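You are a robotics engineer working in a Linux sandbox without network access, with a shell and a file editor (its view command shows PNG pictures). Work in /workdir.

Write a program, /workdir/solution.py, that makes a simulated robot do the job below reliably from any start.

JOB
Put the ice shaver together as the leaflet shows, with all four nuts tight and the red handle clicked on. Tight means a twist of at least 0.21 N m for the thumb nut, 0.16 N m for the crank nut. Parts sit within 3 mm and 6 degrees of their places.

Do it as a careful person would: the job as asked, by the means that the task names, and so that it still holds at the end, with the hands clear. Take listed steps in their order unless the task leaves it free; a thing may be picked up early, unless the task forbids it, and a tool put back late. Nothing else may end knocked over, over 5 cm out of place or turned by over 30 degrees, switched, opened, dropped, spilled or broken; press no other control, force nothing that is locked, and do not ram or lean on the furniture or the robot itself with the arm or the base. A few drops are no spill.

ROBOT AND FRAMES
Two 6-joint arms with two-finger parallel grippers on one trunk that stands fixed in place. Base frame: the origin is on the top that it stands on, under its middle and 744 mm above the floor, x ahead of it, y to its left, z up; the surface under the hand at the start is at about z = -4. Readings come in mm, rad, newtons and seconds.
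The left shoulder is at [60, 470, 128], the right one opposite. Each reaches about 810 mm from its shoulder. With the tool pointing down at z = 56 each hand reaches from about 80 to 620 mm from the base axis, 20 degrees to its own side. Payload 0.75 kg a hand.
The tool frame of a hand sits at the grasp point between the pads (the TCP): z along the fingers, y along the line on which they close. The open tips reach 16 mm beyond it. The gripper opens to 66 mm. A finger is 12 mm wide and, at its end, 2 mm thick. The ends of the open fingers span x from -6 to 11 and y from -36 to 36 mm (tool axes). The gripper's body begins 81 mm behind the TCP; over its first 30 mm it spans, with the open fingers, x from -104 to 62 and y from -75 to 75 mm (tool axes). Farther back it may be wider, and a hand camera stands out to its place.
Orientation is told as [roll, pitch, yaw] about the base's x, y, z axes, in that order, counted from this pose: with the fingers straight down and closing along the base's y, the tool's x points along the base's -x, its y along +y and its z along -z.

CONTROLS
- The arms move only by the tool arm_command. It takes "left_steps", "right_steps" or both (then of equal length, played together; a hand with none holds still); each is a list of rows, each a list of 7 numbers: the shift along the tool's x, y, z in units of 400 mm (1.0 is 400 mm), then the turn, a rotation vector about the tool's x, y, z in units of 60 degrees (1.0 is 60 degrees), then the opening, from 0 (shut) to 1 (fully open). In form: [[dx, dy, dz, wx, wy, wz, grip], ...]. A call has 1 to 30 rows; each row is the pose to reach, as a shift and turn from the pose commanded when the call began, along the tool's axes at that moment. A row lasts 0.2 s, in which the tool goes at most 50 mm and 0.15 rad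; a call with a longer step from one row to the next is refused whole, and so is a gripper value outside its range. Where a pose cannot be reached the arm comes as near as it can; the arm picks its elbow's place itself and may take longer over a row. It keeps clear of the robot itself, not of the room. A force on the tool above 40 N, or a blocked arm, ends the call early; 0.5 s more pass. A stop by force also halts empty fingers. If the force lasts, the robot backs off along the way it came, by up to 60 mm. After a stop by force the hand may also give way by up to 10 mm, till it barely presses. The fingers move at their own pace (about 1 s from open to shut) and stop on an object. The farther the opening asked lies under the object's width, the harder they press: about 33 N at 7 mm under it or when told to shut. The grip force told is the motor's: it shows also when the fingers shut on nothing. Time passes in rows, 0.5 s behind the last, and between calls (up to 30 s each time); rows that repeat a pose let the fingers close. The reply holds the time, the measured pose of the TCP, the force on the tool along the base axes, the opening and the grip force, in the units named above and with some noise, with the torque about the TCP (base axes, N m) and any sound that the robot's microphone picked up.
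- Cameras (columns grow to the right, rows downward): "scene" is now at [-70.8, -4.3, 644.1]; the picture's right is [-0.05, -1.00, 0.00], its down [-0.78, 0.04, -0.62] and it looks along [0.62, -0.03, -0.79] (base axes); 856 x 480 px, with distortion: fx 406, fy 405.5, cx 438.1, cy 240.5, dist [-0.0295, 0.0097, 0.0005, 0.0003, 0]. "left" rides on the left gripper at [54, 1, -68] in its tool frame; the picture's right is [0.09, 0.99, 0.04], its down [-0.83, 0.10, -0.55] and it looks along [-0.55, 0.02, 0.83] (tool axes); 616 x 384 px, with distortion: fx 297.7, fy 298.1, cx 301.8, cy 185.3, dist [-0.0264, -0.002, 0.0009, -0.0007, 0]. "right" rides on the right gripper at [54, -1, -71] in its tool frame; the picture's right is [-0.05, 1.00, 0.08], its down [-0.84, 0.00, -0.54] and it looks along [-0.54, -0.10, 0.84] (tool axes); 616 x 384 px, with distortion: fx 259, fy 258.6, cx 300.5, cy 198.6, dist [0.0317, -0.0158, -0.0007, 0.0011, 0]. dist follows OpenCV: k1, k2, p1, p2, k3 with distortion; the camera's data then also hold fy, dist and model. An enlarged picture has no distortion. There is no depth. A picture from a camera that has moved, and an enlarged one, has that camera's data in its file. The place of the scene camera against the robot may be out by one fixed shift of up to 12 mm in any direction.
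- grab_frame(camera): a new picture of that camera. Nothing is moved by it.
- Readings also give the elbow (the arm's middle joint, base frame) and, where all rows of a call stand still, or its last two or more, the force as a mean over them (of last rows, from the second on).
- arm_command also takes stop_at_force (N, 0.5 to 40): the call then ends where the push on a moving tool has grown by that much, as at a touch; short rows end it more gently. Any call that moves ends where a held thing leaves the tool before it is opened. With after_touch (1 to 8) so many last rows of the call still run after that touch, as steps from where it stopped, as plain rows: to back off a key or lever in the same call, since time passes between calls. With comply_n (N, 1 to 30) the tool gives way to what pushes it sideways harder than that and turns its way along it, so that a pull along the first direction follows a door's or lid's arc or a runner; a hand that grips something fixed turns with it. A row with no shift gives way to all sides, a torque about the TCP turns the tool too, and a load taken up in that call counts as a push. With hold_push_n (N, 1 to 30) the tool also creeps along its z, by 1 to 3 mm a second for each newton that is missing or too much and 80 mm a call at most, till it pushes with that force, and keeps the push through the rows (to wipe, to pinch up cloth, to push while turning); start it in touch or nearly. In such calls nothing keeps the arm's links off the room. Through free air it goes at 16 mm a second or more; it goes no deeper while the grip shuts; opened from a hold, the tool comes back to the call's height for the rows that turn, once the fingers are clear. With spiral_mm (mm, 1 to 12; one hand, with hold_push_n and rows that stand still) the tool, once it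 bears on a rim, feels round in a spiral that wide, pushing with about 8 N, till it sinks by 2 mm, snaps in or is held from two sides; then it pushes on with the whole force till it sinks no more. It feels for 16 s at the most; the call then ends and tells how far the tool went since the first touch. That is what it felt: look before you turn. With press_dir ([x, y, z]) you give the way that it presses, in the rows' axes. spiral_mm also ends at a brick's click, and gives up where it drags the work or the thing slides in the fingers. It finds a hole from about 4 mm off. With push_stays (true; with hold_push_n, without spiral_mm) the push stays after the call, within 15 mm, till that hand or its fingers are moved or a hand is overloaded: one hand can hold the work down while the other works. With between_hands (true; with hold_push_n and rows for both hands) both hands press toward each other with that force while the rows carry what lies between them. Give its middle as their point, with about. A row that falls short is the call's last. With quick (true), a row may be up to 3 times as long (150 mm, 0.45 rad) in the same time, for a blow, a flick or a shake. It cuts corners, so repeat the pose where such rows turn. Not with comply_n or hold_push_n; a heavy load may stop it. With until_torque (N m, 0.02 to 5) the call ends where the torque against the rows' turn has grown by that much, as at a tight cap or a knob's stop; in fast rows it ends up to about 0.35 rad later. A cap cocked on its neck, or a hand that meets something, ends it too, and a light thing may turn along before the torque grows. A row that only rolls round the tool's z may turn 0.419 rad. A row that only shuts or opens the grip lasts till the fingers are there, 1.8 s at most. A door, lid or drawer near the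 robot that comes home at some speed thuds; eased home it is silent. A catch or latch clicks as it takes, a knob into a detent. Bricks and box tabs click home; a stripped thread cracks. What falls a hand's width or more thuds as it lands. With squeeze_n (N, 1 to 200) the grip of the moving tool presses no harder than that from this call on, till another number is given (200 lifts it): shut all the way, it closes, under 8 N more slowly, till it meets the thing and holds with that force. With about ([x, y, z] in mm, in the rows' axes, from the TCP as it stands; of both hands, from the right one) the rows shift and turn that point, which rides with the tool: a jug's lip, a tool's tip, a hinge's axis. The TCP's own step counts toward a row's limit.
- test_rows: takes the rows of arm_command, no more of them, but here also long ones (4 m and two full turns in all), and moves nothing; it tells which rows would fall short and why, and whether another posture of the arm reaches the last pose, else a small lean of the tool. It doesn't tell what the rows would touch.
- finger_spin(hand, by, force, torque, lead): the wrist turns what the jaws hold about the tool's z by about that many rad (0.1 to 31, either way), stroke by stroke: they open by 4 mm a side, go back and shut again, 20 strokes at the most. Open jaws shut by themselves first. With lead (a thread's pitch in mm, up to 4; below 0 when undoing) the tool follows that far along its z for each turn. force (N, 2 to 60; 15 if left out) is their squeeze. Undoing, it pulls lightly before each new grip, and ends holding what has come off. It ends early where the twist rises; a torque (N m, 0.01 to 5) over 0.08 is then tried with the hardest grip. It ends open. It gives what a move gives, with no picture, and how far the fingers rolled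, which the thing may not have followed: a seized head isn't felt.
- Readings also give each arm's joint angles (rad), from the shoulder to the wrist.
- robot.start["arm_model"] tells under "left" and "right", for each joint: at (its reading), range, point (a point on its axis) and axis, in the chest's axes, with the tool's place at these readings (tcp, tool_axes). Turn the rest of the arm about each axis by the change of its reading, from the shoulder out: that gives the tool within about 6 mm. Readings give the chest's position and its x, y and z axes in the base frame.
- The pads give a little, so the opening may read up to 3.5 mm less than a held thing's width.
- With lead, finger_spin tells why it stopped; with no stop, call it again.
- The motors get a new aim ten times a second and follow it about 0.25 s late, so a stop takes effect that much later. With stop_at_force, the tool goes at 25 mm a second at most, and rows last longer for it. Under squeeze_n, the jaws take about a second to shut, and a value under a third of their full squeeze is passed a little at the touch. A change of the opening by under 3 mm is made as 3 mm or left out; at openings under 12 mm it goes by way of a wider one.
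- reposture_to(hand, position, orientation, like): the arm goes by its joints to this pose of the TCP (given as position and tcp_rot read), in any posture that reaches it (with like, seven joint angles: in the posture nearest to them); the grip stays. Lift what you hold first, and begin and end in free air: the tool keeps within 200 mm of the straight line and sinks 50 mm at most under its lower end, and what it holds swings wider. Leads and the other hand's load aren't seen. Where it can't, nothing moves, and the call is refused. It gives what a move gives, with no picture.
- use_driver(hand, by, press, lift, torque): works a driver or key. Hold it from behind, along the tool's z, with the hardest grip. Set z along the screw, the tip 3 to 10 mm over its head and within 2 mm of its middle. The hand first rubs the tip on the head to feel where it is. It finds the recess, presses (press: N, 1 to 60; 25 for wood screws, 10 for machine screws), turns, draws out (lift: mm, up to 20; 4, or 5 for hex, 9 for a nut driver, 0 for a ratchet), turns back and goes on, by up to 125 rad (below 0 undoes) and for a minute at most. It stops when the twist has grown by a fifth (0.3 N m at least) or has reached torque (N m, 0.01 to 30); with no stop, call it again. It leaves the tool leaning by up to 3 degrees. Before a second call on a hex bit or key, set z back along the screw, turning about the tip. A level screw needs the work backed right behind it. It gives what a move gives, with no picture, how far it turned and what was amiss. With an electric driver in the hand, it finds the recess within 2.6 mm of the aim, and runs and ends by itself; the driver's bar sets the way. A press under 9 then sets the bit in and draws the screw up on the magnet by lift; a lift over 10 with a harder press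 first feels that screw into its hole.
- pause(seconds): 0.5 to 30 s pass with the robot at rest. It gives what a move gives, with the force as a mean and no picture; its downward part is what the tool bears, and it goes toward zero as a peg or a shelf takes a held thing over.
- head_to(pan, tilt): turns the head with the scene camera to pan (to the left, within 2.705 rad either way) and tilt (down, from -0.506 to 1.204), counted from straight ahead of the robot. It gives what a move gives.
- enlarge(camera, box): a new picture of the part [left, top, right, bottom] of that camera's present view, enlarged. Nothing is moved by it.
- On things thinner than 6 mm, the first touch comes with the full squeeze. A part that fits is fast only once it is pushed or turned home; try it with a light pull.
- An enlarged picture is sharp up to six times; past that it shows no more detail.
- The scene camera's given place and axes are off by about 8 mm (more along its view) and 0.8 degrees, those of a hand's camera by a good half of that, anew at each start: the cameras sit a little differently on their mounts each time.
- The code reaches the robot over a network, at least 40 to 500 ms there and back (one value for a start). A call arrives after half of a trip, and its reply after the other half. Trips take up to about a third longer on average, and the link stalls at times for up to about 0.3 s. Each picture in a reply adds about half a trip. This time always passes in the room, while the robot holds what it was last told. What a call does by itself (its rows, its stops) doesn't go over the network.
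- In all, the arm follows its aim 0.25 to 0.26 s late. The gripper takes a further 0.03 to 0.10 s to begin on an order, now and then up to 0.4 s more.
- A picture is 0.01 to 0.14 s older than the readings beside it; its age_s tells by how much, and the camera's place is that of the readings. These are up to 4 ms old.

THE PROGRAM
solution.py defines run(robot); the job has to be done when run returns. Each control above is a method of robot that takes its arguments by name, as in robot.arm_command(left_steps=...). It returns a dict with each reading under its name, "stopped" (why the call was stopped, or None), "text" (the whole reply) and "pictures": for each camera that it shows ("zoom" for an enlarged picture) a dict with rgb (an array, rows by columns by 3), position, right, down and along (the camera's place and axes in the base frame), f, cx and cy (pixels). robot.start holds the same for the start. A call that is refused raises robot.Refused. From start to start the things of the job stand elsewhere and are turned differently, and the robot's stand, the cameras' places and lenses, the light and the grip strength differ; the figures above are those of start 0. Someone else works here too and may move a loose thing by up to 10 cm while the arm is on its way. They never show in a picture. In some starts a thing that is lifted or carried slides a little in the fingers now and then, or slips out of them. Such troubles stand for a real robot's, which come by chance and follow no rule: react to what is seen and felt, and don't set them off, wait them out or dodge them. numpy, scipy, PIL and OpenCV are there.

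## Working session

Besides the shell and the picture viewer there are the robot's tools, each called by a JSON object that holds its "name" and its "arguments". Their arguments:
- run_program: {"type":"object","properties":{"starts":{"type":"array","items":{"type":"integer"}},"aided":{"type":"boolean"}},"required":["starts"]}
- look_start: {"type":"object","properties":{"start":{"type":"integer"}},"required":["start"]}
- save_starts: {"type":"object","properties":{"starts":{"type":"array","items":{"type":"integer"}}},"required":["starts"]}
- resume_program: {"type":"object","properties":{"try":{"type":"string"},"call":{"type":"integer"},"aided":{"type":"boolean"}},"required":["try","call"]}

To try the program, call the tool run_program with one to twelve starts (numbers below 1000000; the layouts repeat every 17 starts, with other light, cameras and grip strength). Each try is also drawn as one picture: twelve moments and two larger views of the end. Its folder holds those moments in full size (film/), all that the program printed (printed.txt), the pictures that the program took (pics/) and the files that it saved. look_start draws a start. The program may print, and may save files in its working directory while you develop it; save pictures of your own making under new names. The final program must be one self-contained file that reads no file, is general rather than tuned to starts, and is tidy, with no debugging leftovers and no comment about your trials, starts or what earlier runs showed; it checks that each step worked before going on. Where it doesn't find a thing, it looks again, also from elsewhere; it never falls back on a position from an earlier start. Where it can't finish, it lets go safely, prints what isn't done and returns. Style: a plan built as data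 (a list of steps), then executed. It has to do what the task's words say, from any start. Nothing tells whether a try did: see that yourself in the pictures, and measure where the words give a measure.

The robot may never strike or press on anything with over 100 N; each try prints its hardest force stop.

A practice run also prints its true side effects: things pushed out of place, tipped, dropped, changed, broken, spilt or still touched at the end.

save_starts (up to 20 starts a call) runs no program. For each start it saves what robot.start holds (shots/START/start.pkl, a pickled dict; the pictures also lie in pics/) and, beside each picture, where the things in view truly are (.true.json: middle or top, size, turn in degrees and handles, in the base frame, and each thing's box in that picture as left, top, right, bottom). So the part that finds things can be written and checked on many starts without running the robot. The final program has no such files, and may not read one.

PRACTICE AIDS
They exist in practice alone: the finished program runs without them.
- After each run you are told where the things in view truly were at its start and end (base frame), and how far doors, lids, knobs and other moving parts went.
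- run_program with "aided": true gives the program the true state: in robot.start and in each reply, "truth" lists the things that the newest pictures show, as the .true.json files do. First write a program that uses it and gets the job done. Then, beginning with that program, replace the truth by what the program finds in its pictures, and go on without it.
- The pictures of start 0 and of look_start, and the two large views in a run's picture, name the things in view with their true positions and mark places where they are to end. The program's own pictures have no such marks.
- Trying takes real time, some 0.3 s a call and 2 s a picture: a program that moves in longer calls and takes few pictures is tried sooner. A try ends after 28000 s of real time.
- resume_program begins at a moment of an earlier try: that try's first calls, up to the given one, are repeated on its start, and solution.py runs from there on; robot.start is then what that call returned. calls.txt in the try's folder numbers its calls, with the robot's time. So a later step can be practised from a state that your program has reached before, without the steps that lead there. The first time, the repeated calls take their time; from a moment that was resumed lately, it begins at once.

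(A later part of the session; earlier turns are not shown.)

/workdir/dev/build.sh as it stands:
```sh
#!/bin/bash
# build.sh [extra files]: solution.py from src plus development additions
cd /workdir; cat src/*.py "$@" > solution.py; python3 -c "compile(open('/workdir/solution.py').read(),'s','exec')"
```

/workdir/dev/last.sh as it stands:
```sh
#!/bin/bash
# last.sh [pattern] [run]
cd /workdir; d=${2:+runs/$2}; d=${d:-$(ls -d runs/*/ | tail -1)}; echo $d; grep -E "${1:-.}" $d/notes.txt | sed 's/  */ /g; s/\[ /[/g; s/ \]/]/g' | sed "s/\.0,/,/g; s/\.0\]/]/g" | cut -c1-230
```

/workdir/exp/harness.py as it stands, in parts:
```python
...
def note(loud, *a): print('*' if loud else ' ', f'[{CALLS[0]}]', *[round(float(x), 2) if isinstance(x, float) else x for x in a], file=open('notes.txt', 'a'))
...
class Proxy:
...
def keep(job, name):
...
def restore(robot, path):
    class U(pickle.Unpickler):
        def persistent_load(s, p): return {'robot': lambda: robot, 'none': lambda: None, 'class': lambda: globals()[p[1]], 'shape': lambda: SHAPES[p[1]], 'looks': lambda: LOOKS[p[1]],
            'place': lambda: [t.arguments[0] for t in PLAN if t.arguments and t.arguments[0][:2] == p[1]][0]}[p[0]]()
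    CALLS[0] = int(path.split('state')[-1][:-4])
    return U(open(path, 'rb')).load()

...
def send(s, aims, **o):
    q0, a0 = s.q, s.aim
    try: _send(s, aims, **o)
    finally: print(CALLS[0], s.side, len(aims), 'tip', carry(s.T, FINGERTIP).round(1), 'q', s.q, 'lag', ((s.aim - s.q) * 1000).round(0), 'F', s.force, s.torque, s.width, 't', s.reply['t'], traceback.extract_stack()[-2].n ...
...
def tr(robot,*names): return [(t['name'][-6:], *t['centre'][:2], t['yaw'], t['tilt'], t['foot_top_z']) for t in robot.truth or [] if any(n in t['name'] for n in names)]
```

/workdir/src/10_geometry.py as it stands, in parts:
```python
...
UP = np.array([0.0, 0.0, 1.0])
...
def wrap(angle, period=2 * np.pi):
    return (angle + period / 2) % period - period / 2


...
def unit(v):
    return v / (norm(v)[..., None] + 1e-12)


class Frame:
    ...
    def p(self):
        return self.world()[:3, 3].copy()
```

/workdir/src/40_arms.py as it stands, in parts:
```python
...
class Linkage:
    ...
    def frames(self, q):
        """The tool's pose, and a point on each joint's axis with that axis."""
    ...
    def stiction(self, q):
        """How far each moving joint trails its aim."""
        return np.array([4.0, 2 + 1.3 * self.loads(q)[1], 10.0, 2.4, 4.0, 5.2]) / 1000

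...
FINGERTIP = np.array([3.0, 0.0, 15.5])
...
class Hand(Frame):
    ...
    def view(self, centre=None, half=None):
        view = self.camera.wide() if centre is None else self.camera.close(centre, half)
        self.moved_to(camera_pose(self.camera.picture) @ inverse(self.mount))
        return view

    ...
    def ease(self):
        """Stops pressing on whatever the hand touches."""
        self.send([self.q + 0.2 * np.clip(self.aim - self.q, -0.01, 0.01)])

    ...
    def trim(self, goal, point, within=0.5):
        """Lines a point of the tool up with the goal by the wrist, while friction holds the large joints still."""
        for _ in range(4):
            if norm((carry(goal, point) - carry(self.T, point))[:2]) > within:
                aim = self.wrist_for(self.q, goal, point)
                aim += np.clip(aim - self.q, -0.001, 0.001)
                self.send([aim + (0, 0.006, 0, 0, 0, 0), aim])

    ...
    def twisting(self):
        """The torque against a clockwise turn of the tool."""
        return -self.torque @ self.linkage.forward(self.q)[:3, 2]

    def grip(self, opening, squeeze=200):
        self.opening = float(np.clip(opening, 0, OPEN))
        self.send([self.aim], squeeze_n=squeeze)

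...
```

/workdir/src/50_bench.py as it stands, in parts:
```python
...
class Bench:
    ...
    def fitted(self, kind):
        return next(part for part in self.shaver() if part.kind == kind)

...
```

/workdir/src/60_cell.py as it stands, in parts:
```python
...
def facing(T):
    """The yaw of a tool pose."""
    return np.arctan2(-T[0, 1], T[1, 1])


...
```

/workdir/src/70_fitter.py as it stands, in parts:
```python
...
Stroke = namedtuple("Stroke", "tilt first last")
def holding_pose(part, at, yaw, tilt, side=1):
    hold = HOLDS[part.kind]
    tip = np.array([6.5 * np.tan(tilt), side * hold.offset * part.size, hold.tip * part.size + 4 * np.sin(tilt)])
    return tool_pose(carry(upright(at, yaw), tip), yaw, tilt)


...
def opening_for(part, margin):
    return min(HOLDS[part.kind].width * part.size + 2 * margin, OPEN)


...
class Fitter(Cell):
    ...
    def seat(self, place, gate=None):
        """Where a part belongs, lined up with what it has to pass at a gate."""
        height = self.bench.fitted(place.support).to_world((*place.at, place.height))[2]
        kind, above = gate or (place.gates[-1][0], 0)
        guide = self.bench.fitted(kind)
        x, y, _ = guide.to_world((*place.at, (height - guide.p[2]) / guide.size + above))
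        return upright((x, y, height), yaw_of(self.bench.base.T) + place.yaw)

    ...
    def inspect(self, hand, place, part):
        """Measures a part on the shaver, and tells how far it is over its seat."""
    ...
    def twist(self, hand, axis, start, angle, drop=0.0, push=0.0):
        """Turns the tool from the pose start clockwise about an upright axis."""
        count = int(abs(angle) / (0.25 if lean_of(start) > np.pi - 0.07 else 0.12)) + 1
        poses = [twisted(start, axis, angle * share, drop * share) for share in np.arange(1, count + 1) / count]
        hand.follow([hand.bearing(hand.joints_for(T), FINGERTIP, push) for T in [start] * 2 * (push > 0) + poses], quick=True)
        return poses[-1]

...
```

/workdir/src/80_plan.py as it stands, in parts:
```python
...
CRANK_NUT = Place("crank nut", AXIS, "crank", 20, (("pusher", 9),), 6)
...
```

View /workdir/dev/a.jpg

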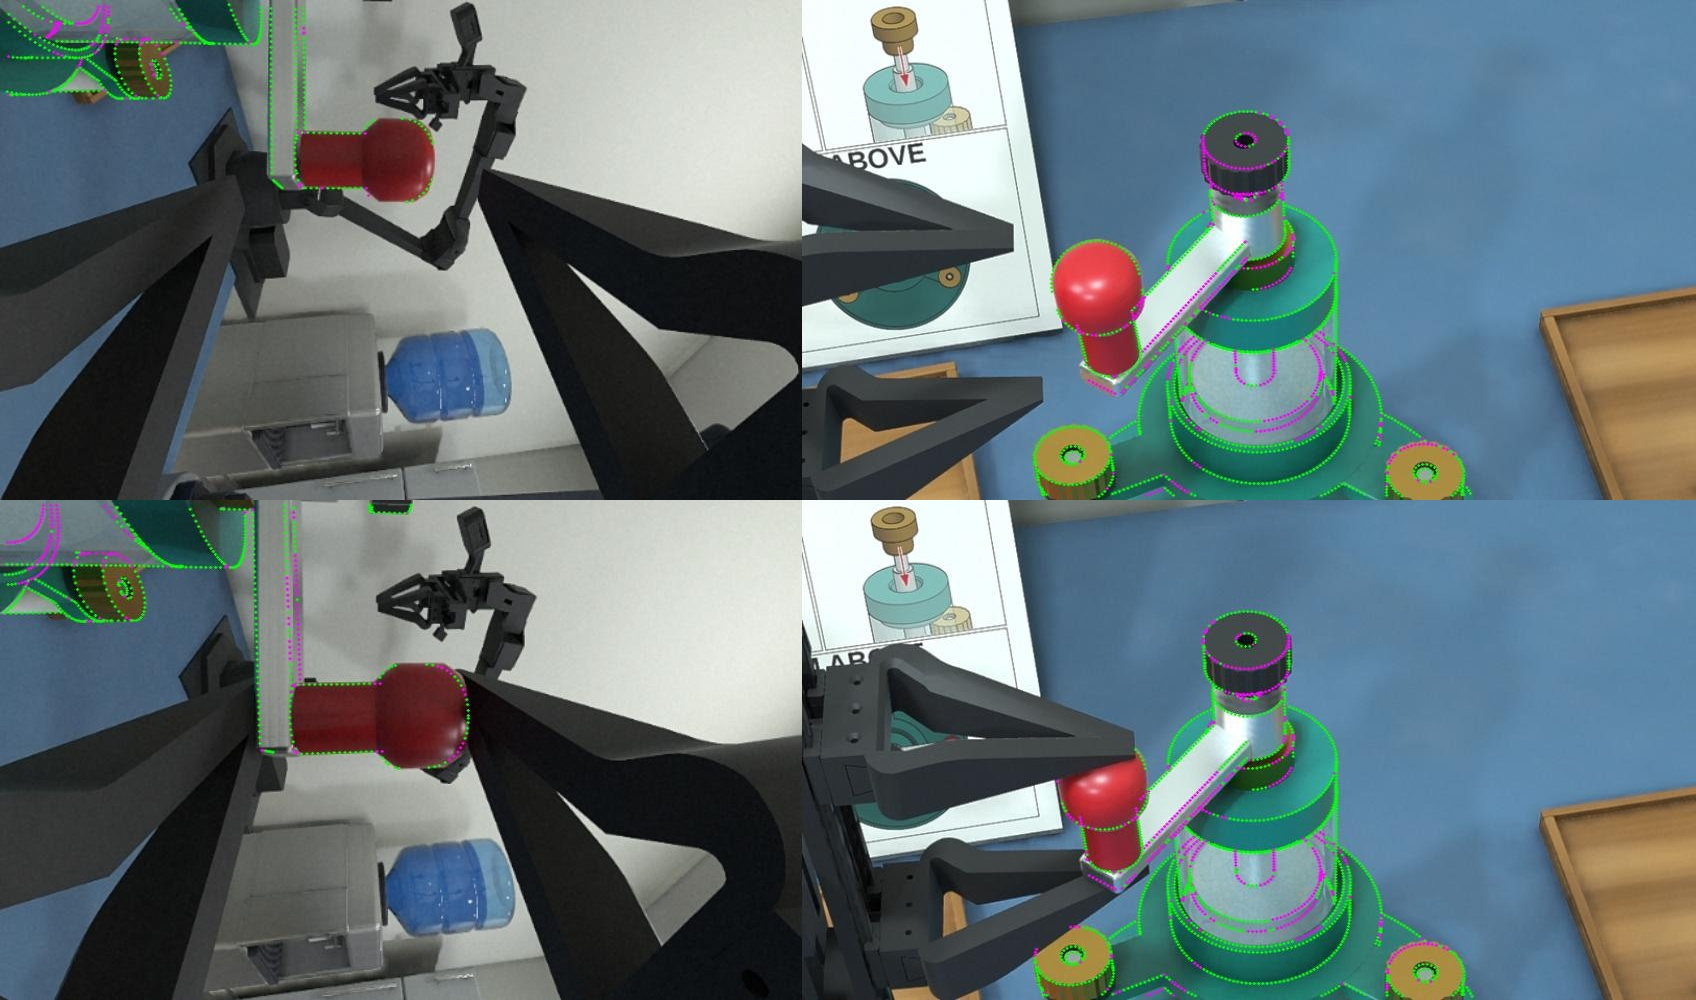

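{"name": "resume_program", "arguments": {"try": "041_start16", "call": 1324, "aided": true}}

```text
start 16: the program ran to its end; ended at 1860 s after 201 calls; force stops 0; side effects: shaver crank is still touched; shaver top is still touched; shaver knob is still touched; picture: runs/042_start16/film.png
truly, at the start (base frame, mm): shaver base middle [384.0, -79.0, 55.0], turned -104.0 degrees; steel ice cup middle [309.0, 69.0, 31.0], turned -121.0 degrees; shaver leg middle [470.0, 309.0, 45.0], turned -155.0 degrees; shaver leg middle [424.0, 298.0, 45.0], turned -117.0 degrees; shaver leg middle [368.0, 272.0, 45.0], turned -110.0 degrees; shaver deck middle [436.0, 174.0, 18.0], turned 93.0 degrees; grating disc middle [457.0, -280.0, 13.0], turned -127.0 degrees; ice chamber middle [461.0, -383.0, 36.0], turned -100.0 degrees; spiked pusher middle [461.0, -450.0, 64.0], turned 128.0 degrees; chamber head middle [385.0, -363.0, 16.0], turned -113.0 degrees; brass bush middle [392.0, -276.0, 16.0], turned -91.0 degrees; crank arm middle [327.0, -303.0, 26.0], turned -89.0 degrees; thumb nut middle [281.0, 274.0, 12.0], turned -50.0 degrees; thumb nut middle [284.0, 215.0, 12.0], turned 155.0 degrees; thumb nut middle [333.0, -381.0, 12.0], turned 33.0 degrees; crank nut middle [308.0, 140.0, 12.0], turned 139.0 degrees
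truly, at the end (base frame, mm): shaver base middle [384.0, -79.0, 55.0], turned -104.0 degrees; steel ice cup middle [385.0, -77.0, 39.0], turned -138.0 degrees; shaver leg middle [333.0, -133.0, 53.0], turned 100.0 degrees; shaver leg middle [364.0, -8.0, 53.0], turned 124.0 degrees; shaver leg middle [456.0, -97.0, 53.0], turned 129.0 degrees; shaver deck middle [379.0, -62.0, 106.0], turned 16.0 degrees; grating disc middle [384.0, -79.0, 109.0], turned -127.0 degrees; ice chamber middle [384.0, -80.0, 136.0], turned -1.0 degrees; spiked pusher middle [383.0, -81.0, 166.0], turned -148.0 degrees; chamber head middle [383.0, -80.0, 171.0], turned -89.0 degrees; brass bush middle [383.0, -80.0, 180.0], turned -82.0 degrees; crank arm middle [357.0, -55.0, 208.0], turned 136.0 degrees; thumb nut middle [363.0, -8.0, 108.0], turned 46.0 degrees; thumb nut middle [456.0, -96.0, 108.0], turned -73.0 degrees; thumb nut middle [333.0, -132.0, 108.0], turned 28.0 degrees; crank nut middle [383.0, -80.0, 223.0], turned 142.0 degrees
```

```bash
cd /workdir && dev/last.sh '^\*|^[^ ]|File|STATE'
```

```text
runs/042_start16/
* [1324] [6. 106.41 -2.45] [30, 26, 19, 21, 24, 21, 19, 21, 27]
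* [1337] 7.54 [('pusher', 383, -79, -169, 1, [109, 223]), ('nk arm', 357, -54, 135, 2, [191, 223]), ('nk nut', 382, -79, 141, 1, [220, 235])]
* [1345] 7.51 [('pusher', 383, -80, 97, 1, [109, 224]), ('nk arm', 358, -54, 135, 2, [192, 223]), ('nk nut', 383, -79, 33, 1, [220, 235])]
* [1355] 7.64 [('pusher', 383, -80, 5, 1, [109, 224]), ('nk arm', 358, -54, 135, 2, [192, 223]), ('nk nut', 383, -79, -76, 1, [220, 235])]
* [1363] 7.31 [('pusher', 382, -80, -49, 1, [109, 224]), ('nk arm', 357, -54, 135, 2, [192, 223]), ('nk nut', 382, -79, 175, 1, [220, 235])]
* [1371] 6.93 [('pusher', 382, -80, -51, 1, [109, 223]), ('nk arm', 357, -54, 135, 2, [192, 223]), ('nk nut', 382, -79, 69, 1, [219, 235])]
* [1379] 6.66 [('pusher', 382, -80, -56, 1, [109, 224]), ('nk arm', 357, -54, 135, 2, [192, 223]), ('nk nut', 383, -79, -40, 1, [219, 235])]
* [1387] 6.28 [('pusher', 382, -80, -59, 1, [109, 223]), ('nk arm', 357, -54, 135, 2, [192, 223]), ('nk nut', 382, -79, -147, 1, [219, 234])]
* [1395] 5.96 [('pusher', 382, -80, -64, 1, [109, 224]), ('nk arm', 357, -54, 135, 2, [192, 223]), ('nk nut', 382, -79, 104, 1, [219, 234])]
* [1403] 5.75 [('pusher', 382, -80, -70, 1, [109, 224]), ('nk arm', 357, -54, 135, 2, [192, 223]), ('nk nut', 382, -79, -4, 1, [218, 234])]
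* [1411] 5.58 [('pusher', 382, -80, -76, 1, [109, 223]), ('nk arm', 357, -54, 135, 2, [192, 223]), ('nk nut', 382, -79, -111, 1, [218, 233])]
* [1419] 5.18 [('pusher', 382, -80, -85, 1, [109, 223]), ('nk arm', 356, -55, 135, 2, [192, 223]), ('nk nut', 382, -79, 141, 1, [218, 233])]
* [1427] 4.89 [('pusher', 382, -80, -89, 1, [109, 223]), ('nk arm', 357, -55, 136, 2, [192, 223]), ('nk nut', 382, -79, 34, 1, [217, 233])]
* [1436] 4.7 [('pusher', 382, -80, -92, 1, [109, 223]), ('nk arm', 357, -54, 136, 2, [192, 223]), ('nk nut', 383, -79, -75, 1, [217, 233])]
* [1444] 4.52 [('pusher', 383, -80, -96, 1, [109, 223]), ('nk arm', 357, -54, 136, 2, [192, 223]), ('nk nut', 383, -79, 177, 1, [217, 232])]
* [1452] 4.12 [('pusher', 382, -80, -106, 1, [109, 223]), ('nk arm', 357, -55, 136, 2, [192, 223]), ('nk nut', 382, -79, 69, 1, [217, 232])]
* [1461] 3.89 [('pusher', 382, -80, -110, 1, [109, 223]), ('nk arm', 357, -54, 136, 2, [192, 223]), ('nk nut', 382, -79, -40, 1, [216, 232])]
* [1473] 3.46 [('pusher', 382, -80, -113, 1, [109, 223]), ('nk arm', 357, -55, 136, 2, [192, 224]), ('nk nut', 382, -79, -147, 1, [216, 231])]
* [1481] 3.15 [('pusher', 382, -80, -119, 1, [109, 224]), ('nk arm', 357, -55, 136, 2, [192, 224]), ('nk nut', 382, -79, 104, 1, [216, 231])]
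* [1489] 3.0 [('pusher', 383, -80, -124, 1, [109, 224]), ('nk arm', 357, -54, 136, 2, [192, 224]), ('nk nut', 383, -79, -5, 1, [215, 231])]
* [1497] 2.65 [('pusher', 382, -80, -136, 0, [109, 223]), ('nk arm', 356, -55, 136, 2, [192, 223]), ('nk nut', 382, -79, -112, 0, [215, 231])]
 [1500] === STATE down t 1845.4 cpu 25
* [1503] 0.14 [('pusher', 383, -80, -93, 1, [109, 223]), ('nk arm', 357, -55, 136, 2, [192, 223]), ('nk nut', 382, -79, -122, 1, [215, 230])]
* [1505] 0.11 [('pusher', 382, -80, -102, 0, [109, 223]), ('nk arm', 357, -55, 136, 2, [192, 223]), ('nk nut', 382, -79, -131, 1, [215, 230])]
* [1507] 0.12 [('pusher', 382, -80, -111, 1, [109, 223]), ('nk arm', 357, -55, 136, 2, [192, 223]), ('nk nut', 382, -79, -140, 1, [215, 230])]
* [1509] 0.12 [('pusher', 382, -80, -114, 1, [109, 223]), ('nk arm', 357, -55, 136, 2, [192, 223]), ('nk nut', 382, -79, -149, 1, [215, 230])]
* [1511] 0.15 [('pusher', 382, -80, -115, 1, [109, 223]), ('nk arm', 357, -55, 136, 2, [192, 223]), ('nk nut', 382, -79, -157, 1, [215, 230])]
* [1513] 0.14 [('pusher', 382, -80, -115, 1, [109, 223]), ('nk arm', 357, -55, 136, 2, [192, 223]), ('nk nut', 382, -79, -166, 1, [215, 230])]
* [1515] 0.12 [('pusher', 381, -81, -116, 1, [110, 224]), ('nk arm', 355, -55, 136, 2, [192, 224]), ('nk nut', 381, -80, -175, 1, [215, 231])]
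* [1517] 0.15 [('pusher', 382, -81, -117, 1, [111, 226]), ('nk arm', 356, -56, 136, 2, [193, 226]), ('nk nut', 381, -81, 177, 1, [217, 233])]
* [1519] 0.14 [('pusher', 383, -80, -122, 1, [110, 224]), ('nk arm', 357, -55, 136, 2, [192, 224]), ('nk nut', 383, -80, 168, 1, [216, 231])]
* [1521] 0.13 [('pusher', 383, -80, -131, 1, [110, 224]), ('nk arm', 357, -55, 136, 2, [192, 224]), ('nk nut', 383, -80, 159, 1, [215, 231])]
* [1523] 0.16 [('pusher', 384, -80, -140, 1, [109, 223]), ('nk arm', 358, -55, 136, 2, [192, 223]), ('nk nut', 383, -80, 151, 1, [215, 230])]
* [1525] 0.15 [('pusher', 383, -81, -148, 1, [109, 224]), ('nk arm', 357, -55, 136, 2, [192, 224]), ('nk nut', 383, -80, 142, 1, [215, 230])]
```

```bash
cd /workdir && cat > exp/r.py <<'E'
def run(robot):
    robot = Proxy(robot); F = restore(robot,'/workdir/runs/042_start16/state1500.pkl'); B=F.bench
    try:
        place=CRANK_NUT; hand, part = F.right, F.mounted[place]
        stroke = Stroke(*np.radians([6.,106.41,-2.45])); whole = stroke.first - stroke.last
        def grip_at(yaw): return holding_pose(part, np.r_[F.seat(place)[:2, 3], part.p[2]], yaw, stroke.tilt)
        for k in range(6):
            axis, start = F.seat(place)[:3, 3], grip_at(stroke.first)
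            hand.grip(0); T=start
            for k in range(6):
                T=F.twist(hand,axis,T,whole/6,0.05,14); hand.view(); note(True,hand.twisting(),hand.force[2],[t[3:] for t in tr(robot,'pusher','k arm','k nut')])
                if hand.twisting()>0.42: return
            hand.ease()
            hand.grip(opening_for(part, 4))
            angle = wrap(stroke.first - facing(hand.T) - 2.8) + 2.8
            F.twist(hand, F.seat(place)[:3, 3], grip_at(stroke.first - angle), -angle)
            h=F.inspect(hand, place, part); note(True,h)
            hand.trim(start, FINGERTIP, 1.2); keep(F,'k')
    except Exception as e: note(True, traceback.format_exc()[-400:])
E
dev/build.sh exp/harness.py exp/r.py
```

```text
(no output)
```

{"name": "resume_program", "arguments": {"try": "042_start16", "call": 1500, "aided": true}}

```text
start 16: the program ran to its end; ended at 1952 s after 114 calls; force stops 0; side effects: shaver crank is still touched; shaver knob is still touched; picture: runs/043_start16/film.png
truly, at the start (base frame, mm): shaver base middle [384.0, -79.0, 55.0], turned -104.0 degrees; steel ice cup middle [309.0, 69.0, 31.0], turned -121.0 degrees; shaver leg middle [470.0, 309.0, 45.0], turned -155.0 degrees; shaver leg middle [424.0, 298.0, 45.0], turned -117.0 degrees; shaver leg middle [368.0, 272.0, 45.0], turned -110.0 degrees; shaver deck middle [436.0, 174.0, 18.0], turned 93.0 degrees; grating disc middle [457.0, -280.0, 13.0], turned -127.0 degrees; ice chamber middle [461.0, -383.0, 36.0], turned -100.0 degrees; spiked pusher middle [461.0, -450.0, 64.0], turned 128.0 degrees; chamber head middle [385.0, -363.0, 16.0], turned -113.0 degrees; brass bush middle [392.0, -276.0, 16.0], turned -91.0 degrees; crank arm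 middle [327.0, -303.0, 26.0], turned -89.0 degrees; thumb nut middle [281.0, 274.0, 12.0], turned -50.0 degrees; thumb nut middle [284.0, 215.0, 12.0], turned 155.0 degrees; thumb nut middle [333.0, -381.0, 12.0], turned 33.0 degrees; crank nut middle [308.0, 140.0, 12.0], turned 139.0 degrees
truly, at the end (base frame, mm): shaver base middle [384.0, -79.0, 55.0], turned -104.0 degrees; steel ice cup middle [385.0, -77.0, 39.0], turned -138.0 degrees; shaver leg middle [333.0, -133.0, 53.0], turned 100.0 degrees; shaver leg middle [364.0, -8.0, 53.0], turned 124.0 degrees; shaver deck middle [379.0, -62.0, 106.0], turned 16.0 degrees; grating disc middle [384.0, -79.0, 109.0], turned -127.0 degrees; ice chamber middle [383.0, -80.0, 136.0], turned -1.0 degrees; spiked pusher middle [383.0, -80.0, 166.0], turned -12.0 degrees; chamber head middle [383.0, -80.0, 171.0], turned -90.0 degrees; brass bush middle [383.0, -80.0, 180.0], turned -82.0 degrees; crank arm middle [357.0, -54.0, 207.0], turned 135.0 degrees; thumb nut middle [363.0, -8.0, 108.0], turned 46.0 degrees; thumb nut middle [456.0, -96.0, 108.0], turned -73.0 degrees; thumb nut middle [333.0, -132.0, 108.0], turned 28.0 degrees; crank nut middle [382.0, -79.0, 222.0], turned -37.0 degrees; crank handle middle [330.0, -27.0, 223.0], turned -42.0 degrees
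```

```bash
cd /workdir && dev/last.sh '^\*|^[^ ]|File|STATE'
```

```text
runs/043_start16/
* [1503] 0.14 5.8 [(-130, 0, [109, 223]), (136, 2, [192, 223]), (-133, 0, [215, 230])]
* [1505] 0.12 11.0 [(-132, 0, [109, 223]), (136, 2, [192, 223]), (-151, 1, [215, 230])]
* [1507] 0.13 10.3 [(-134, 0, [109, 223]), (136, 2, [192, 223]), (-169, 1, [215, 230])]
* [1509] 0.1 1.0 [(-135, 0, [109, 223]), (136, 2, [192, 223]), (172, 0, [215, 230])]
* [1511] 0.12 2.4 [(-135, 0, [109, 223]), (136, 2, [191, 223]), (154, 0, [215, 230])]
* [1513] 0.11 0.5 [(-136, 0, [109, 223]), (136, 2, [191, 223]), (136, 0, [215, 230])]
* [1519] 2.48
 [1519] === STATE k t 1862.5 cpu 2
* [1522] 0.15 11.6 [(-137, 0, [109, 223]), (136, 2, [191, 223]), (118, 0, [215, 230])]
* [1524] 0.16 10.8 [(-138, 0, [109, 223]), (136, 2, [191, 223]), (100, 0, [215, 230])]
* [1526] 0.14 5.1 [(-139, 1, [109, 223]), (136, 2, [191, 223]), (82, 1, [215, 230])]
* [1528] 0.12 2.8 [(-140, 0, [109, 223]), (136, 2, [191, 223]), (63, 0, [215, 230])]
* [1530] 0.18 1.5 [(-140, 0, [109, 223]), (136, 2, [191, 223]), (45, 1, [214, 230])]
* [1532] 0.18 1.3 [(-141, 0, [109, 223]), (136, 2, [191, 223]), (27, 0, [215, 230])]
* [1538] 2.13
 [1538] === STATE k t 1880.2 cpu 4
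* [1541] 0.12 10.0 [(-142, 1, [109, 223]), (136, 2, [191, 223]), (10, 1, [214, 230])]
* [1543] 0.16 3.8 [(-143, 1, [109, 223]), (136, 2, [191, 223]), (-8, 1, [214, 230])]
* [1545] 0.16 3.6 [(-143, 1, [109, 223]), (136, 2, [191, 223]), (-26, 1, [214, 230])]
* [1547] 0.13 2.4 [(-143, 1, [109, 223]), (136, 2, [191, 223]), (-45, 1, [214, 230])]
* [1549] 0.11 3.2 [(-144, 1, [109, 223]), (136, 2, [191, 223]), (-63, 1, [214, 230])]
* [1551] 0.11 1.0 [(-145, 1, [109, 223]), (136, 2, [191, 223]), (-81, 1, [214, 230])]
* [1557] 1.89
 [1557] === STATE k t 1897.9 cpu 5
* [1560] 0.12 11.4 [(-145, 1, [109, 223]), (136, 2, [191, 223]), (-98, 1, [214, 230])]
* [1562] 0.22 6.6 [(-146, 1, [109, 223]), (136, 2, [191, 223]), (-116, 1, [214, 229])]
* [1564] 0.23 11.0 [(-146, 1, [109, 223]), (136, 2, [191, 223]), (-134, 1, [214, 229])]
* [1566] 0.21 4.1 [(-147, 1, [109, 223]), (136, 2, [191, 223]), (-152, 1, [214, 229])]
* [1568] 0.26 1.9 [(-150, 1, [109, 223]), (136, 2, [191, 223]), (-170, 1, [214, 230])]
* [1570] 0.18 1.2 [(-168, 1, [109, 224]), (135, 2, [191, 223]), (171, 1, [214, 230])]
* [1576] 1.73
 [1576] === STATE k t 1915.8 cpu 6
* [1579] 0.23 10.3 [(175, 1, [109, 224]), (135, 2, [191, 223]), (153, 1, [214, 230])]
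* [1581] 0.18 11.9 [(160, 1, [109, 224]), (135, 2, [191, 223]), (139, 1, [214, 230])]
* [1583] 0.24 5.3 [(145, 1, [109, 224]), (135, 2, [191, 223]), (124, 1, [214, 230])]
* [1585] 0.24 2.9 [(128, 1, [109, 224]), (135, 2, [191, 223]), (106, 1, [214, 230])]
* [1587] 0.27 5.7 [(111, 1, [109, 223]), (135, 2, [191, 223]), (89, 1, [214, 230])]
* [1589] 0.24 0.5 [(93, 1, [109, 224]), (135, 2, [191, 223]), (70, 1, [214, 230])]
* [1595] 1.76
 [1595] === STATE k t 1933.7 cpu 8
* [1598] 0.14 10.8 [(75, 1, [109, 224]), (135, 2, [191, 223]), (52, 1, [214, 230])]
* [1600] 0.29 10.6 [(57, 1, [109, 224]), (135, 2, [191, 223]), (35, 1, [214, 230])]
* [1602] 0.31 -0.5 [(39, 1, [109, 223]), (135, 2, [191, 223]), (17, 1, [214, 230])]
* [1604] 0.37 4.5 [(23, 1, [109, 224]), (135, 2, [191, 223]), (-1, 1, [214, 230])]
* [1606] 0.25 2.0 [(6, 1, [109, 224]), (135, 2, [191, 223]), (-19, 1, [214, 230])]
* [1608] 0.28 0.8 [(-12, 1, [109, 224]), (135, 2, [191, 223]), (-37, 1, [214, 230])]
* [1614] 1.83
 [1614] === STATE k t 1951.5 cpu 9
```

```bash
cd /workdir; grep -il felt runs/*/notes.txt runs/*/printed.txt; ls runs/029_start16 runs/028_start16 | grep -v jpg; cat runs/043_start16/printed.txt | head; grep -n -i -E "tight|torque|felt" runs/029_start16/{notes,printed}.txt | head -60 | cut -c1-200
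```

```text
runs/028_start16:
calls.txt
film
film.png
moves.txt
notes.txt
pics
printed.txt
solution.py
state561.pkl

runs/029_start16:
calls.txt
film
film.png
moves.txt
notes.txt
pics
printed.txt
solution.py
state674.pkl
state739.pkl
state910.pkl
state945.pkl
state981.pkl
runs/029_start16/notes.txt:11:[671] tighten [0.12 0.14 0.12] [ 0.04  0.03  0.02 -0.01  0.02  0.01 -0.    0.03  0.02  0.02  0.   -0.03  0.03  0.06  0.03 -0.03  0.01  0.07  0.04  0.05  0.1   0.14  0.18 
runs/029_start16/notes.txt:50:[891] tighten [0.1  0.09 0.09] [ 0.03  0.04  0.06  0.02  0.03  0.02  0.01  0.07  0.01  0.08  0.02  0.03 -0.03  0.07  0.03  0.02  0.03  0.05 -0.01  0.03  0.06  0.03  0.01 
runs/029_start16/notes.txt:52:[907] tighten [0.09 0.11 0.1 ] [0.17 0.11 0.08 0.16 0.23 0.34]
```

```bash
cd /workdir && grep -h -A1 -E "tighten" runs/02[5-9]_start16/notes.txt | sed 's/  */ /g'; grep -n -A28 "def tighten" runs/029_start16/solution.py; tail -5 runs/043_start16/calls.txt | cut -c1-300; ls runs/02[3-7]_start16/notes.txt; for r in 024 025 026 027; do echo $r; tail -25 runs/${r}_start16/notes.txt | sed 's/  */ /g' | cut -c1-200; done
```

```text
[498] tighten [0.07 0.14 0.1 ] [0.32 0.44]
[501] (F,'thumb nut',(*RODS[0],103),14,1.25,.21)
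--
[497] tighten [0.08 0.07 0.09] [0.38]
[500] stroke [ 0. 185.57 -100.91]
--
[671] tighten [0.12 0.14 0.12] [ 0.04 0.03 0.02 -0.01 0.02 0.01 -0. 0.03 0.02 0.02 0. -0.03 0.03 0.06 0.03 -0.03 0.01 0.07 0.04 0.05 0.1 0.14 0.18 0.23 0.29 0.27 0.33]
[674] === STATE nut2 t 876.5 cpu 6
--
[891] tighten [0.1 0.09 0.09] [ 0.03 0.04 0.06 0.02 0.03 0.02 0.01 0.07 0.01 0.08 0.02 0.03 -0.03 0.07 0.03 0.02 0.03 0.05 -0.01 0.03 0.06 0.03 0.01 0.05 0.02 0.05 -0.01 0.06 0.03 -0.02 0.03 0.11 0.13 0.28]
[897] nut 0.65 [-0.1 -0.16 0.34] [403.8 -74.52 -12.24] -103.29
[907] tighten [0.09 0.11 0.1 ] [0.17 0.11 0.08 0.16 0.23 0.34]
[910] === STATE thumb nut t 1202.7 cpu 20
1421:    def tighten(self, hand, axis, T, angle, torque):
1422-        """Turns a nut by up to angle with a firm grip, feeling after each small step. Tells whether it came tight."""
1423-        idle = []
1424-        for _ in range(3):
1425-            T = self.twist(hand, axis, T, 0.04)
1426-            idle.append(hand.twisting())
1427-        hand.grip(0)
1428-        felt, angle, seen = 0.0, angle - 0.12, []
1429-        while angle > 0 and felt < torque:
1430-            step = np.clip((torque - felt) / 3, 0.03, 0.1)
1431-            T = self.twist(hand, axis, T, step)
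1432-            felt, angle = hand.twisting() - np.mean(idle), angle - step
1433-            seen.append(felt)
1434-        note("tighten", np.array(idle), np.array(seen))
1435-        return felt >= torque
1436-
1437-    def screw(self, grasp, seat, stroke, pitch, torque):
1438-        hand = grasp.hand
1439-        part, lead = hand.held, pitch / (2 * np.pi)
1440-        angle = wrap(grasp.put_yaw - stroke.last - 2.8) + 2.8
1441-        height = part.p[2] - seat.p[2]
1442-        self.twist(hand, seat.p, hand.T, angle, lead * angle + 1)
1443-        hand.held = None
1444-        part.attach(self.bench.base)
1445-        part.T = raised(seat.T, height - lead * angle)
1446-        whole = stroke.first - stroke.last
1447-        for _ in range(int(90 / whole)):
1448-            start = self.wind_back(hand, part, seat, stroke)
1449-            height = part.p[2] - seat.p[2]
1610 1947.7 s arm_command
1611 1951.5 s arm_command
1612 1951.6 s grab_frame
1613 1951.6 s enlarge
1614 1951.7 s enlarge
runs/023_start16/notes.txt
runs/024_start16/notes.txt
runs/025_start16/notes.txt
runs/026_start16/notes.txt
runs/027_start16/notes.txt
024
[427] first [-0.93 -0.05 9.84] 2.64 lag 7 26.4 23.9 [4.5 6.6 1.6] [0. 0.22 0.11] 512.1 [(-104.0, -3.0), (64.0, 108.0)]
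[429] o)
 ~~~~~^^^^^^^^^^^^^^
 File "solution.py", line 785, in send
 self.read(self.robot.arm_command(**{self.side + "_steps": rows.tolist()}, **options))
 ~~~~~~~~~~~~~~~~~~~~~~^^^^^^^^^^^^^^^^^^^^^^^^^^^^^^^^^^^^^^^^^^^^^^^^^^^^
 File "solution.py", line 1390, in call
 r = getattr(s.robot, name)(**k)
 ~~~~~~~~~~~~^^
Refused: row 1 steps farther than a row can; nothing moved

025
[427] first [-0.96 -0.06 9.89] 2.65 lag 5 26.4 23.9 [4.6 6.5 2.6] [-0.03 0.32 0.11] 512.1 [(-104.0, -3.0), (64.0, 108.0)]
[431] gripped [-0.76 0.91 9.39] -2.61 lag -1 27.0 6.6 [7. 8.6 0.4] [0.04 0.16 0.07] 519.1 [(-104.0, -3.0), (64.0, 108.0)]
[434] turned [-0.72 -0.23 10.4 ] 2.58 lag 6 27.0 6.5 [6.9 6.5 2.1] [0.12 0.03 0.09] 524.5 [(-104.0, -3.0), (128.0, 107.0)]
[438] gripped [0.16 0.3 8.81] -2.63 lag 1 27.0 6.3 [5.8 7.9 0.4] [ 0.03 -0.11 -0.07] 531.3 [(-104.0, -3.0), (128.0, 107.0)]
[441] turned [-0.23 -0.18 8.45] 2.56 lag 7 27.0 6.6 [5.1 7.6 0.2] [ 0.03 -0.07 0.17] 539.6 [(-104.0, -3.0), (-170.0, 106.0)]
[445] gripped [ 0.47 -0.75 7.67] -2.63 lag -2 27.0 6.6 [5.1 7.9 0. ] [0.03 0.08 0. ] 546.3 [(-104.0, -3.0), (-170.0, 106.0)]
[448] turned [0.38 0.03 6.78] 2.56 lag 10 27.0 6.2 [6.8 7.5 1.1] [-0.13 0.08 0.1 ] 554.9 [(-104.0, -3.0), (-109.0, 105.0)]
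[452] gripped [ 0.49 -0.62 6.29] -2.63 lag -4 27.3 6.2 [ 3.9 5.3 -1.5] [0.06 0.12 0.05] 561.8 [(-104.0, -3.0), (-109.0, 105.0)]
[455] turned [0.51 0.06 5.6 ] 2.56 lag 5 27.3 6.6 [ 7.2 7.5 -0.5] [0.05 0.08 0.09] 569.2 [(-104.0, -3.0), (-47.0, 104.0)]
[459] gripped [ 0.41 -0.66 5.5 ] -2.63 lag -3 27.3 6.9 [3.7 7.6 0.3] [0.09 0.02 0.02] 576.0 [(-104.0, -3.0), (-47.0, 104.0)]
[462] turned [0.45 0.16 4.88] 2.55 lag 14 27.3 6.8 [6.6 8.3 1.3] [-0.15 0.05 0.14] 584.7 [(-104.0, -3.0), (16.0, 103.0)]
[466] gripped [ 0.69 -1.29 3.69] -2.63 lag -4 27.6 6.7 [5. 7.8 0.6] [-0.13 0.03 -0.15] 591.5 [(-104.0, -3.0), (16.0, 103.0)]
[469] turned [0.93 0.05 3.15] 2.56 lag 10 27.6 6.6 [1.9 0.9 0.6] [-0.02 -0.17 0.14] 599.7 [(-104.0, -3.0), (81.0, 102.0)]
[473] gripped [-0.59 0.58 2.9 ] -2.63 lag -2 27.6 7.2 [ 6.5 7.8 -0.3] [-0.01 0.08 0.02] 606.5 [(-104.0, -3.0), (81.0, 102.0)]
[476] turned [1.9 0.11 2.17] 2.57 lag 2 27.0 6.3 [ 6. 3.9 -0.3] [0.09 0.08 0.13] 614.7 [(-104.0, -3.0), (158.0, 101.0)]
[480] gripped [ 0.3 -0.21 3.11] -2.63 lag -3 27.0 6.1 [ 3.6 5.5 -0.1] [0.13 0.04 0.03] 621.5 [(-104.0, -3.0), (158.0, 101.0)]
[483] turned [-0.41 0.05 1.76] 2.55 lag 12 27.6 7.8 [2.9 2.8 0.2] [0.08 0.02 0.18] 629.3 [(-104.0, -3.0), (30.0, 101.0)]
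[487] gripped [-0.05 0.08 2.47] -2.63 lag 0 27.3 6.8 [5.2 7.5 0.9] [-0.15 0.09 -0.03] 636.1 [(-104.0, -3.0), (30.0, 101.0)]
[490] turned [-2.81 -0.51 2.39] 2.56 lag 10 27.6 8.4 [4.8 5.2 0.2] [ 0.08 -0.01 0.17] 644.3 [(-104.0, -3.0), (29.0, 101.0)]
[490] === STATE snug t 644.3 cpu 1
026
[498] free [ 0.26 -0.6 5.09] 0.1 lag 14 35.6 0.1 [ 0.1 -1. -4.7] [ 0. -0.09 0.12] 650.5 [(-104.0, -3.0), (29.0, 101.0)]
[500] gripped [-0.58 -0.1 5.81] 0.11 lag 9 26.4 23.9 [-0.7 0.2 1. ] [-0.21 -0.15 0.17] 651.9 [(-104.0, -3.0), (29.0, 101.0)]
[502] t [-0.61 -0.38 6.06] 0.15 lag 21 26.4 24.1 [6.5 8.4 0.9] [-0.1 0.12 0.35] 652.8 [(-104.0, -3.0), (27.0, 101.0)]
[504] t [-0.73 0.13 5.87] 0.2 lag 18 26.4 24.4 [ 0.4 -0.4 5.8] [0.02 0.24 0.39] 653.6 [(-104.0, -3.0), (25.0, 101.0)]
[506] t [-0.74 -0.02 5.57] 0.24 lag 22 26.4 23.7 [-1.6 -3.3 7. ] [-0.09 -0.09 0.48] 654.5 [(-104.0, -3.0), (24.0, 101.0)]
[508] t [-0.25 -0.35 5.78] 0.3 lag 20 26.7 23.7 [0.7 0.4 5.2] [ 0.06 -0.07 0.5 ] 655.3 [(-104.0, -3.0), (22.0, 101.0)]
[510] t [-0.29 -0.11 5.52] 0.35 lag 16 26.7 23.9 [ 0.6 -0.6 5.9] [-0.05 0.13 0.38] 656.1 [(-104.0, -3.0), (22.0, 101.0)]
[512] t [-0.58 0.2 5.32] 0.4 lag 17 27.0 24.1 [-0.6 -2.5 5.8] [-0.02 0.12 0.38] 657.0 [(-104.0, -3.0), (22.0, 101.0)]
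[514] t [-0.89 0.24 5.1 ] 0.45 lag 14 27.0 24.3 [-4.1 -6.3 5.6] [0.03 0.06 0.31] 657.8 [(-104.0, -3.0), (22.0, 101.0)]
[516] t [-0.59 -0.02 4.73] 0.5 lag 13 27.0 24.0 [-3.2 -4.8 5.1] [-0.03 0.11 0.28] 658.8 [(-104.0, -3.0), (22.0, 101.0)]
[518] t [-0.46 0.29 4.58] 0.55 lag 11 27.0 23.8 [-2.5 -2.2 5.8] [-0.04 0.14 0.23] 659.6 [(-104.0, -3.0), (22.0, 101.0)]
[520] t [-0.64 0.54 4.36] 0.61 lag 8 27.0 24.0 [0.7 0.4 5.3] [-0.08 0.14 0.23] 660.5 [(-104.0, -3.0), (22.0, 101.0)]
[522] t [-0.68 0.83 4.53] 0.65 lag 10 26.7 24.1 [-0.3 -1.7 4. ] [0.08 0.03 0.2 ] 661.3 [(-104.0, -3.0), (22.0, 101.0)]
[524] t [-0.85 0.93 4.08] 0.7 lag 14 26.7 24.4 [1.1 2.8 8.7] [-0.16 0.22 0.21] 662.1 [(-104.0, -3.0), (22.0, 101.0)]
[526] t [-0.62 1.16 4.19] 0.75 lag 14 26.7 24.1 [5.1 7.7 1.3] [ 0.04 -0.02 0.34] 663.0 [(-104.0, -3.0), (22.0, 101.0)]
[528] t [-0.63 0.45 4.25] 0.79 lag 22 26.4 24.3 [8.7 9.4 1.1] [-0.16 -0.02 0.42] 663.8 [(-104.0, -3.0), (22.0, 101.0)]
[530] t [-0.32 -0.09 4.14] 0.84 lag 22 26.7 24.1 [ 2.6 3.9 -0.4] [ 0.15 -0.17 0.48] 664.7 [(-104.0, -3.0), (21.0, 101.0)]
[532] t [-0.33 -0.14 4.22] 0.9 lag 17 27.0 24.4 [3.3 4.1 0.6] [-0.01 0.15 0.39] 665.5 [(-104.0, -3.0), (21.0, 101.0)]
[534] t [-0.4 -0.12 4.01] 0.94 lag 20 27.0 24.7 [ 1.9 3.1 -0.1] [ 0.09 -0.05 0.38] 666.4 [(-104.0, -3.0), (21.0, 101.0)]
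[536] t [-0.4 -0.1 3.98] 0.99 lag 18 27.0 23.5 [3.9 6.1 0.6] [-0.05 -0.01 0.36] 667.4 [(-104.0, -3.0), (21.0, 101.0)]
[538] t [-0.28 0.01 4.12] 1.04 lag 19 27.0 23.5 [-6.5 -8. -0.5] [ 0.12 -0.08 0.3 ] 668.3 [(-104.0, -3.0), (21.0, 101.0)]
[540] t [-0.5 0.52 4.13] 1.1 lag 16 27.0 24.1 [6.5 6.4 2.1] [-0.09 0.15 0.28] 669.1 [(-104.0, -3.0), (21.0, 101.0)]
[542] t [-0.46 0.48 4.32] 1.14 lag 19 27.0 23.7 [6.5 7.9 2. ] [-0.13 -0.01 0.27] 670.0 [(-104.0, -3.0), (21.0, 101.0)]
[544] t [-0.24 0.75 4.04] 1.19 lag 17 26.7 23.5 [6.4 7.6 0.9] [-0.15 0.06 0.27] 670.8 [(-104.0, -3.0), (21.0, 101.0)]
[546] t [-0.24 0.26 3.93] 1.25 lag 15 26.4 23.6 [ 4.5 4.3 -1.1] [ 0.25 -0.03 0.2 ] 671.6 [(-104.0, -3.0), (21.0, 101.0)]
027
[490] [ 0. 192.62 -93.86]
[498] tighten [0.07 0.14 0.1 ] [0.32 0.44]
[501] (F,'thumb nut',(*RODS[0],103),14,1.25,.21)
 ~~~^^^^^^^^^^^^^^^^^^^^^^^^^^^^^^^^^^^^^^^^^^
 File "solution.py", line 1542, in nut
 h, part, seat = put(F, kind, at, (stop,), 1); F.cur = (h, part, seat); keep(F, 'on')
 ~~~^^^^^^^^^^^^^^^^^^^^^^^^^
 File "solution.py", line 1521, in put
 F.stroke = F.stroke_for(F.right, part, seat.p, F.left.bodies); tilts = [F.stroke.tilt]; rise -= 15; note('stroke', np.degrees(F.stroke))
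 ^^^^^^^^^^^^^
AttributeError: 'NoneType' object has no attribute 'tilt'
```

```bash
cd /workdir && cat > exp/r.py <<'E'
def rel(robot):
    t={x['name']:x for x in robot.truth}
    g=lambda n,k: t[n][k] if n in t else np.nan
    return dict(rel=(g('crank nut','yaw')-g('spiked pusher','yaw')+180)%360-180, p=g('spiked pusher','yaw'), c=g('crank arm','yaw'), tilt=[g(n,'tilt') for n in ('spiked pusher','crank arm','ice chamber')], nut=g('crank nut','centre'))
def run(robot):
    robot = Proxy(robot); F = restore(robot,'/workdir/runs/043_start16/state1576.pkl'); B=F.bench
    try:
        place=CRANK_NUT; hand, part = F.right, F.mounted[place]; L=F.left
        stroke = Stroke(*np.radians([6.,106.41,-2.45])); whole = stroke.first - stroke.last
        def grip_at(yaw): return holding_pose(part, np.r_[F.seat(place)[:2, 3], part.p[2]], yaw, stroke.tilt)
        L.view(); q0=L.q.copy(); way=unit(B.fitted('disc').p+UP*15-L.p)
        told,points,axes=L.linkage.frames(q0); tau=np.cross(axes,told[:3,3]-points)@way/1000
        note(True,way,tau,L.force)
        soft=np.array([2,2.1,2,10,10,0])/1000
        for force in (0,6,12,18,26):
            axis, start = F.seat(place)[:3, 3], grip_at(stroke.first)
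            T=start; idle=[]
            for k in range(3):
                T=F.twist(hand,axis,T,0.04); idle.append(hand.twisting())
            hand.grip(0)
            L.send([q0+soft*tau*force+np.clip(tau*10,-1,1)*L.linkage.stiction(q0)]*2)
            note(True,'force',force,np.array(idle),L.p,L.force,L.torque)
            for k in range(8):
                T=F.twist(hand,axis,T,0.08,0,6); hand.view(); note(True,hand.twisting(),hand.force,hand.reply['left_wrist_force'],rel(robot))
                if hand.twisting()>0.55: break
            L.send([q0]); L.ease(); hand.ease()
            hand.grip(opening_for(part, 4))
            angle = wrap(stroke.first - facing(hand.T) - 2.8) + 2.8
            F.twist(hand, F.seat(place)[:3, 3], grip_at(stroke.first - angle), -angle)
            h=F.inspect(hand, place, part); note(True,h,rel(robot))
            hand.trim(start, FINGERTIP, 1.2); keep(F,'k')
    except Exception as e: note(True, traceback.format_exc()[-400:])
E
dev/build.sh exp/harness.py exp/r.py
```

```text
(no output)
```

{"name": "resume_program", "arguments": {"try": "043_start16", "call": 1576, "aided": true}}

```text
start 16: the program ran to its end; ended at 1999 s after 114 calls; force stops 0; side effects: shaver crank is still touched; shaver knob is still touched; picture: runs/044_start16/film.png
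truly, at the start (base frame, mm): shaver base middle [384.0, -79.0, 55.0], turned -104.0 degrees; steel ice cup middle [309.0, 69.0, 31.0], turned -121.0 degrees; shaver leg middle [470.0, 309.0, 45.0], turned -155.0 degrees; shaver leg middle [424.0, 298.0, 45.0], turned -117.0 degrees; shaver leg middle [368.0, 272.0, 45.0], turned -110.0 degrees; shaver deck middle [436.0, 174.0, 18.0], turned 93.0 degrees; grating disc middle [457.0, -280.0, 13.0], turned -127.0 degrees; ice chamber middle [461.0, -383.0, 36.0], turned -100.0 degrees; spiked pusher middle [461.0, -450.0, 64.0], turned 128.0 degrees; chamber head middle [385.0, -363.0, 16.0], turned -113.0 degrees; brass bush middle [392.0, -276.0, 16.0], turned -91.0 degrees; crank arm middle [327.0, -303.0, 26.0], turned -89.0 degrees; thumb nut middle [281.0, 274.0, 12.0], turned -50.0 degrees; thumb nut middle [284.0, 215.0, 12.0], turned 155.0 degrees; thumb nut middle [333.0, -381.0, 12.0], turned 33.0 degrees; crank nut middle [308.0, 140.0, 12.0], turned 139.0 degrees
truly, at the end (base frame, mm): shaver base middle [384.0, -79.0, 55.0], turned -104.0 degrees; steel ice cup middle [385.0, -77.0, 39.0], turned -138.0 degrees; shaver leg middle [333.0, -133.0, 53.0], turned 100.0 degrees; shaver leg middle [364.0, -8.0, 53.0], turned 124.0 degrees; shaver deck middle [379.0, -62.0, 106.0], turned 16.0 degrees; grating disc middle [385.0, -79.0, 109.0], turned -128.0 degrees; ice chamber middle [384.0, -81.0, 136.0], turned -6.0 degrees; spiked pusher middle [384.0, -82.0, 166.0], turned 133.0 degrees; chamber head middle [384.0, -81.0, 171.0], turned -95.0 degrees; brass bush middle [384.0, -81.0, 180.0], turned -88.0 degrees; crank arm middle [361.0, -53.0, 207.0], turned 128.0 degrees; thumb nut middle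 [363.0, -8.0, 108.0], turned 46.0 degrees; thumb nut middle [456.0, -96.0, 108.0], turned -73.0 degrees; thumb nut middle [333.0, -132.0, 108.0], turned 28.0 degrees; crank nut middle [383.0, -81.0, 222.0], turned 103.0 degrees; crank handle middle [336.0, -23.0, 223.0], turned -42.0 degrees
```

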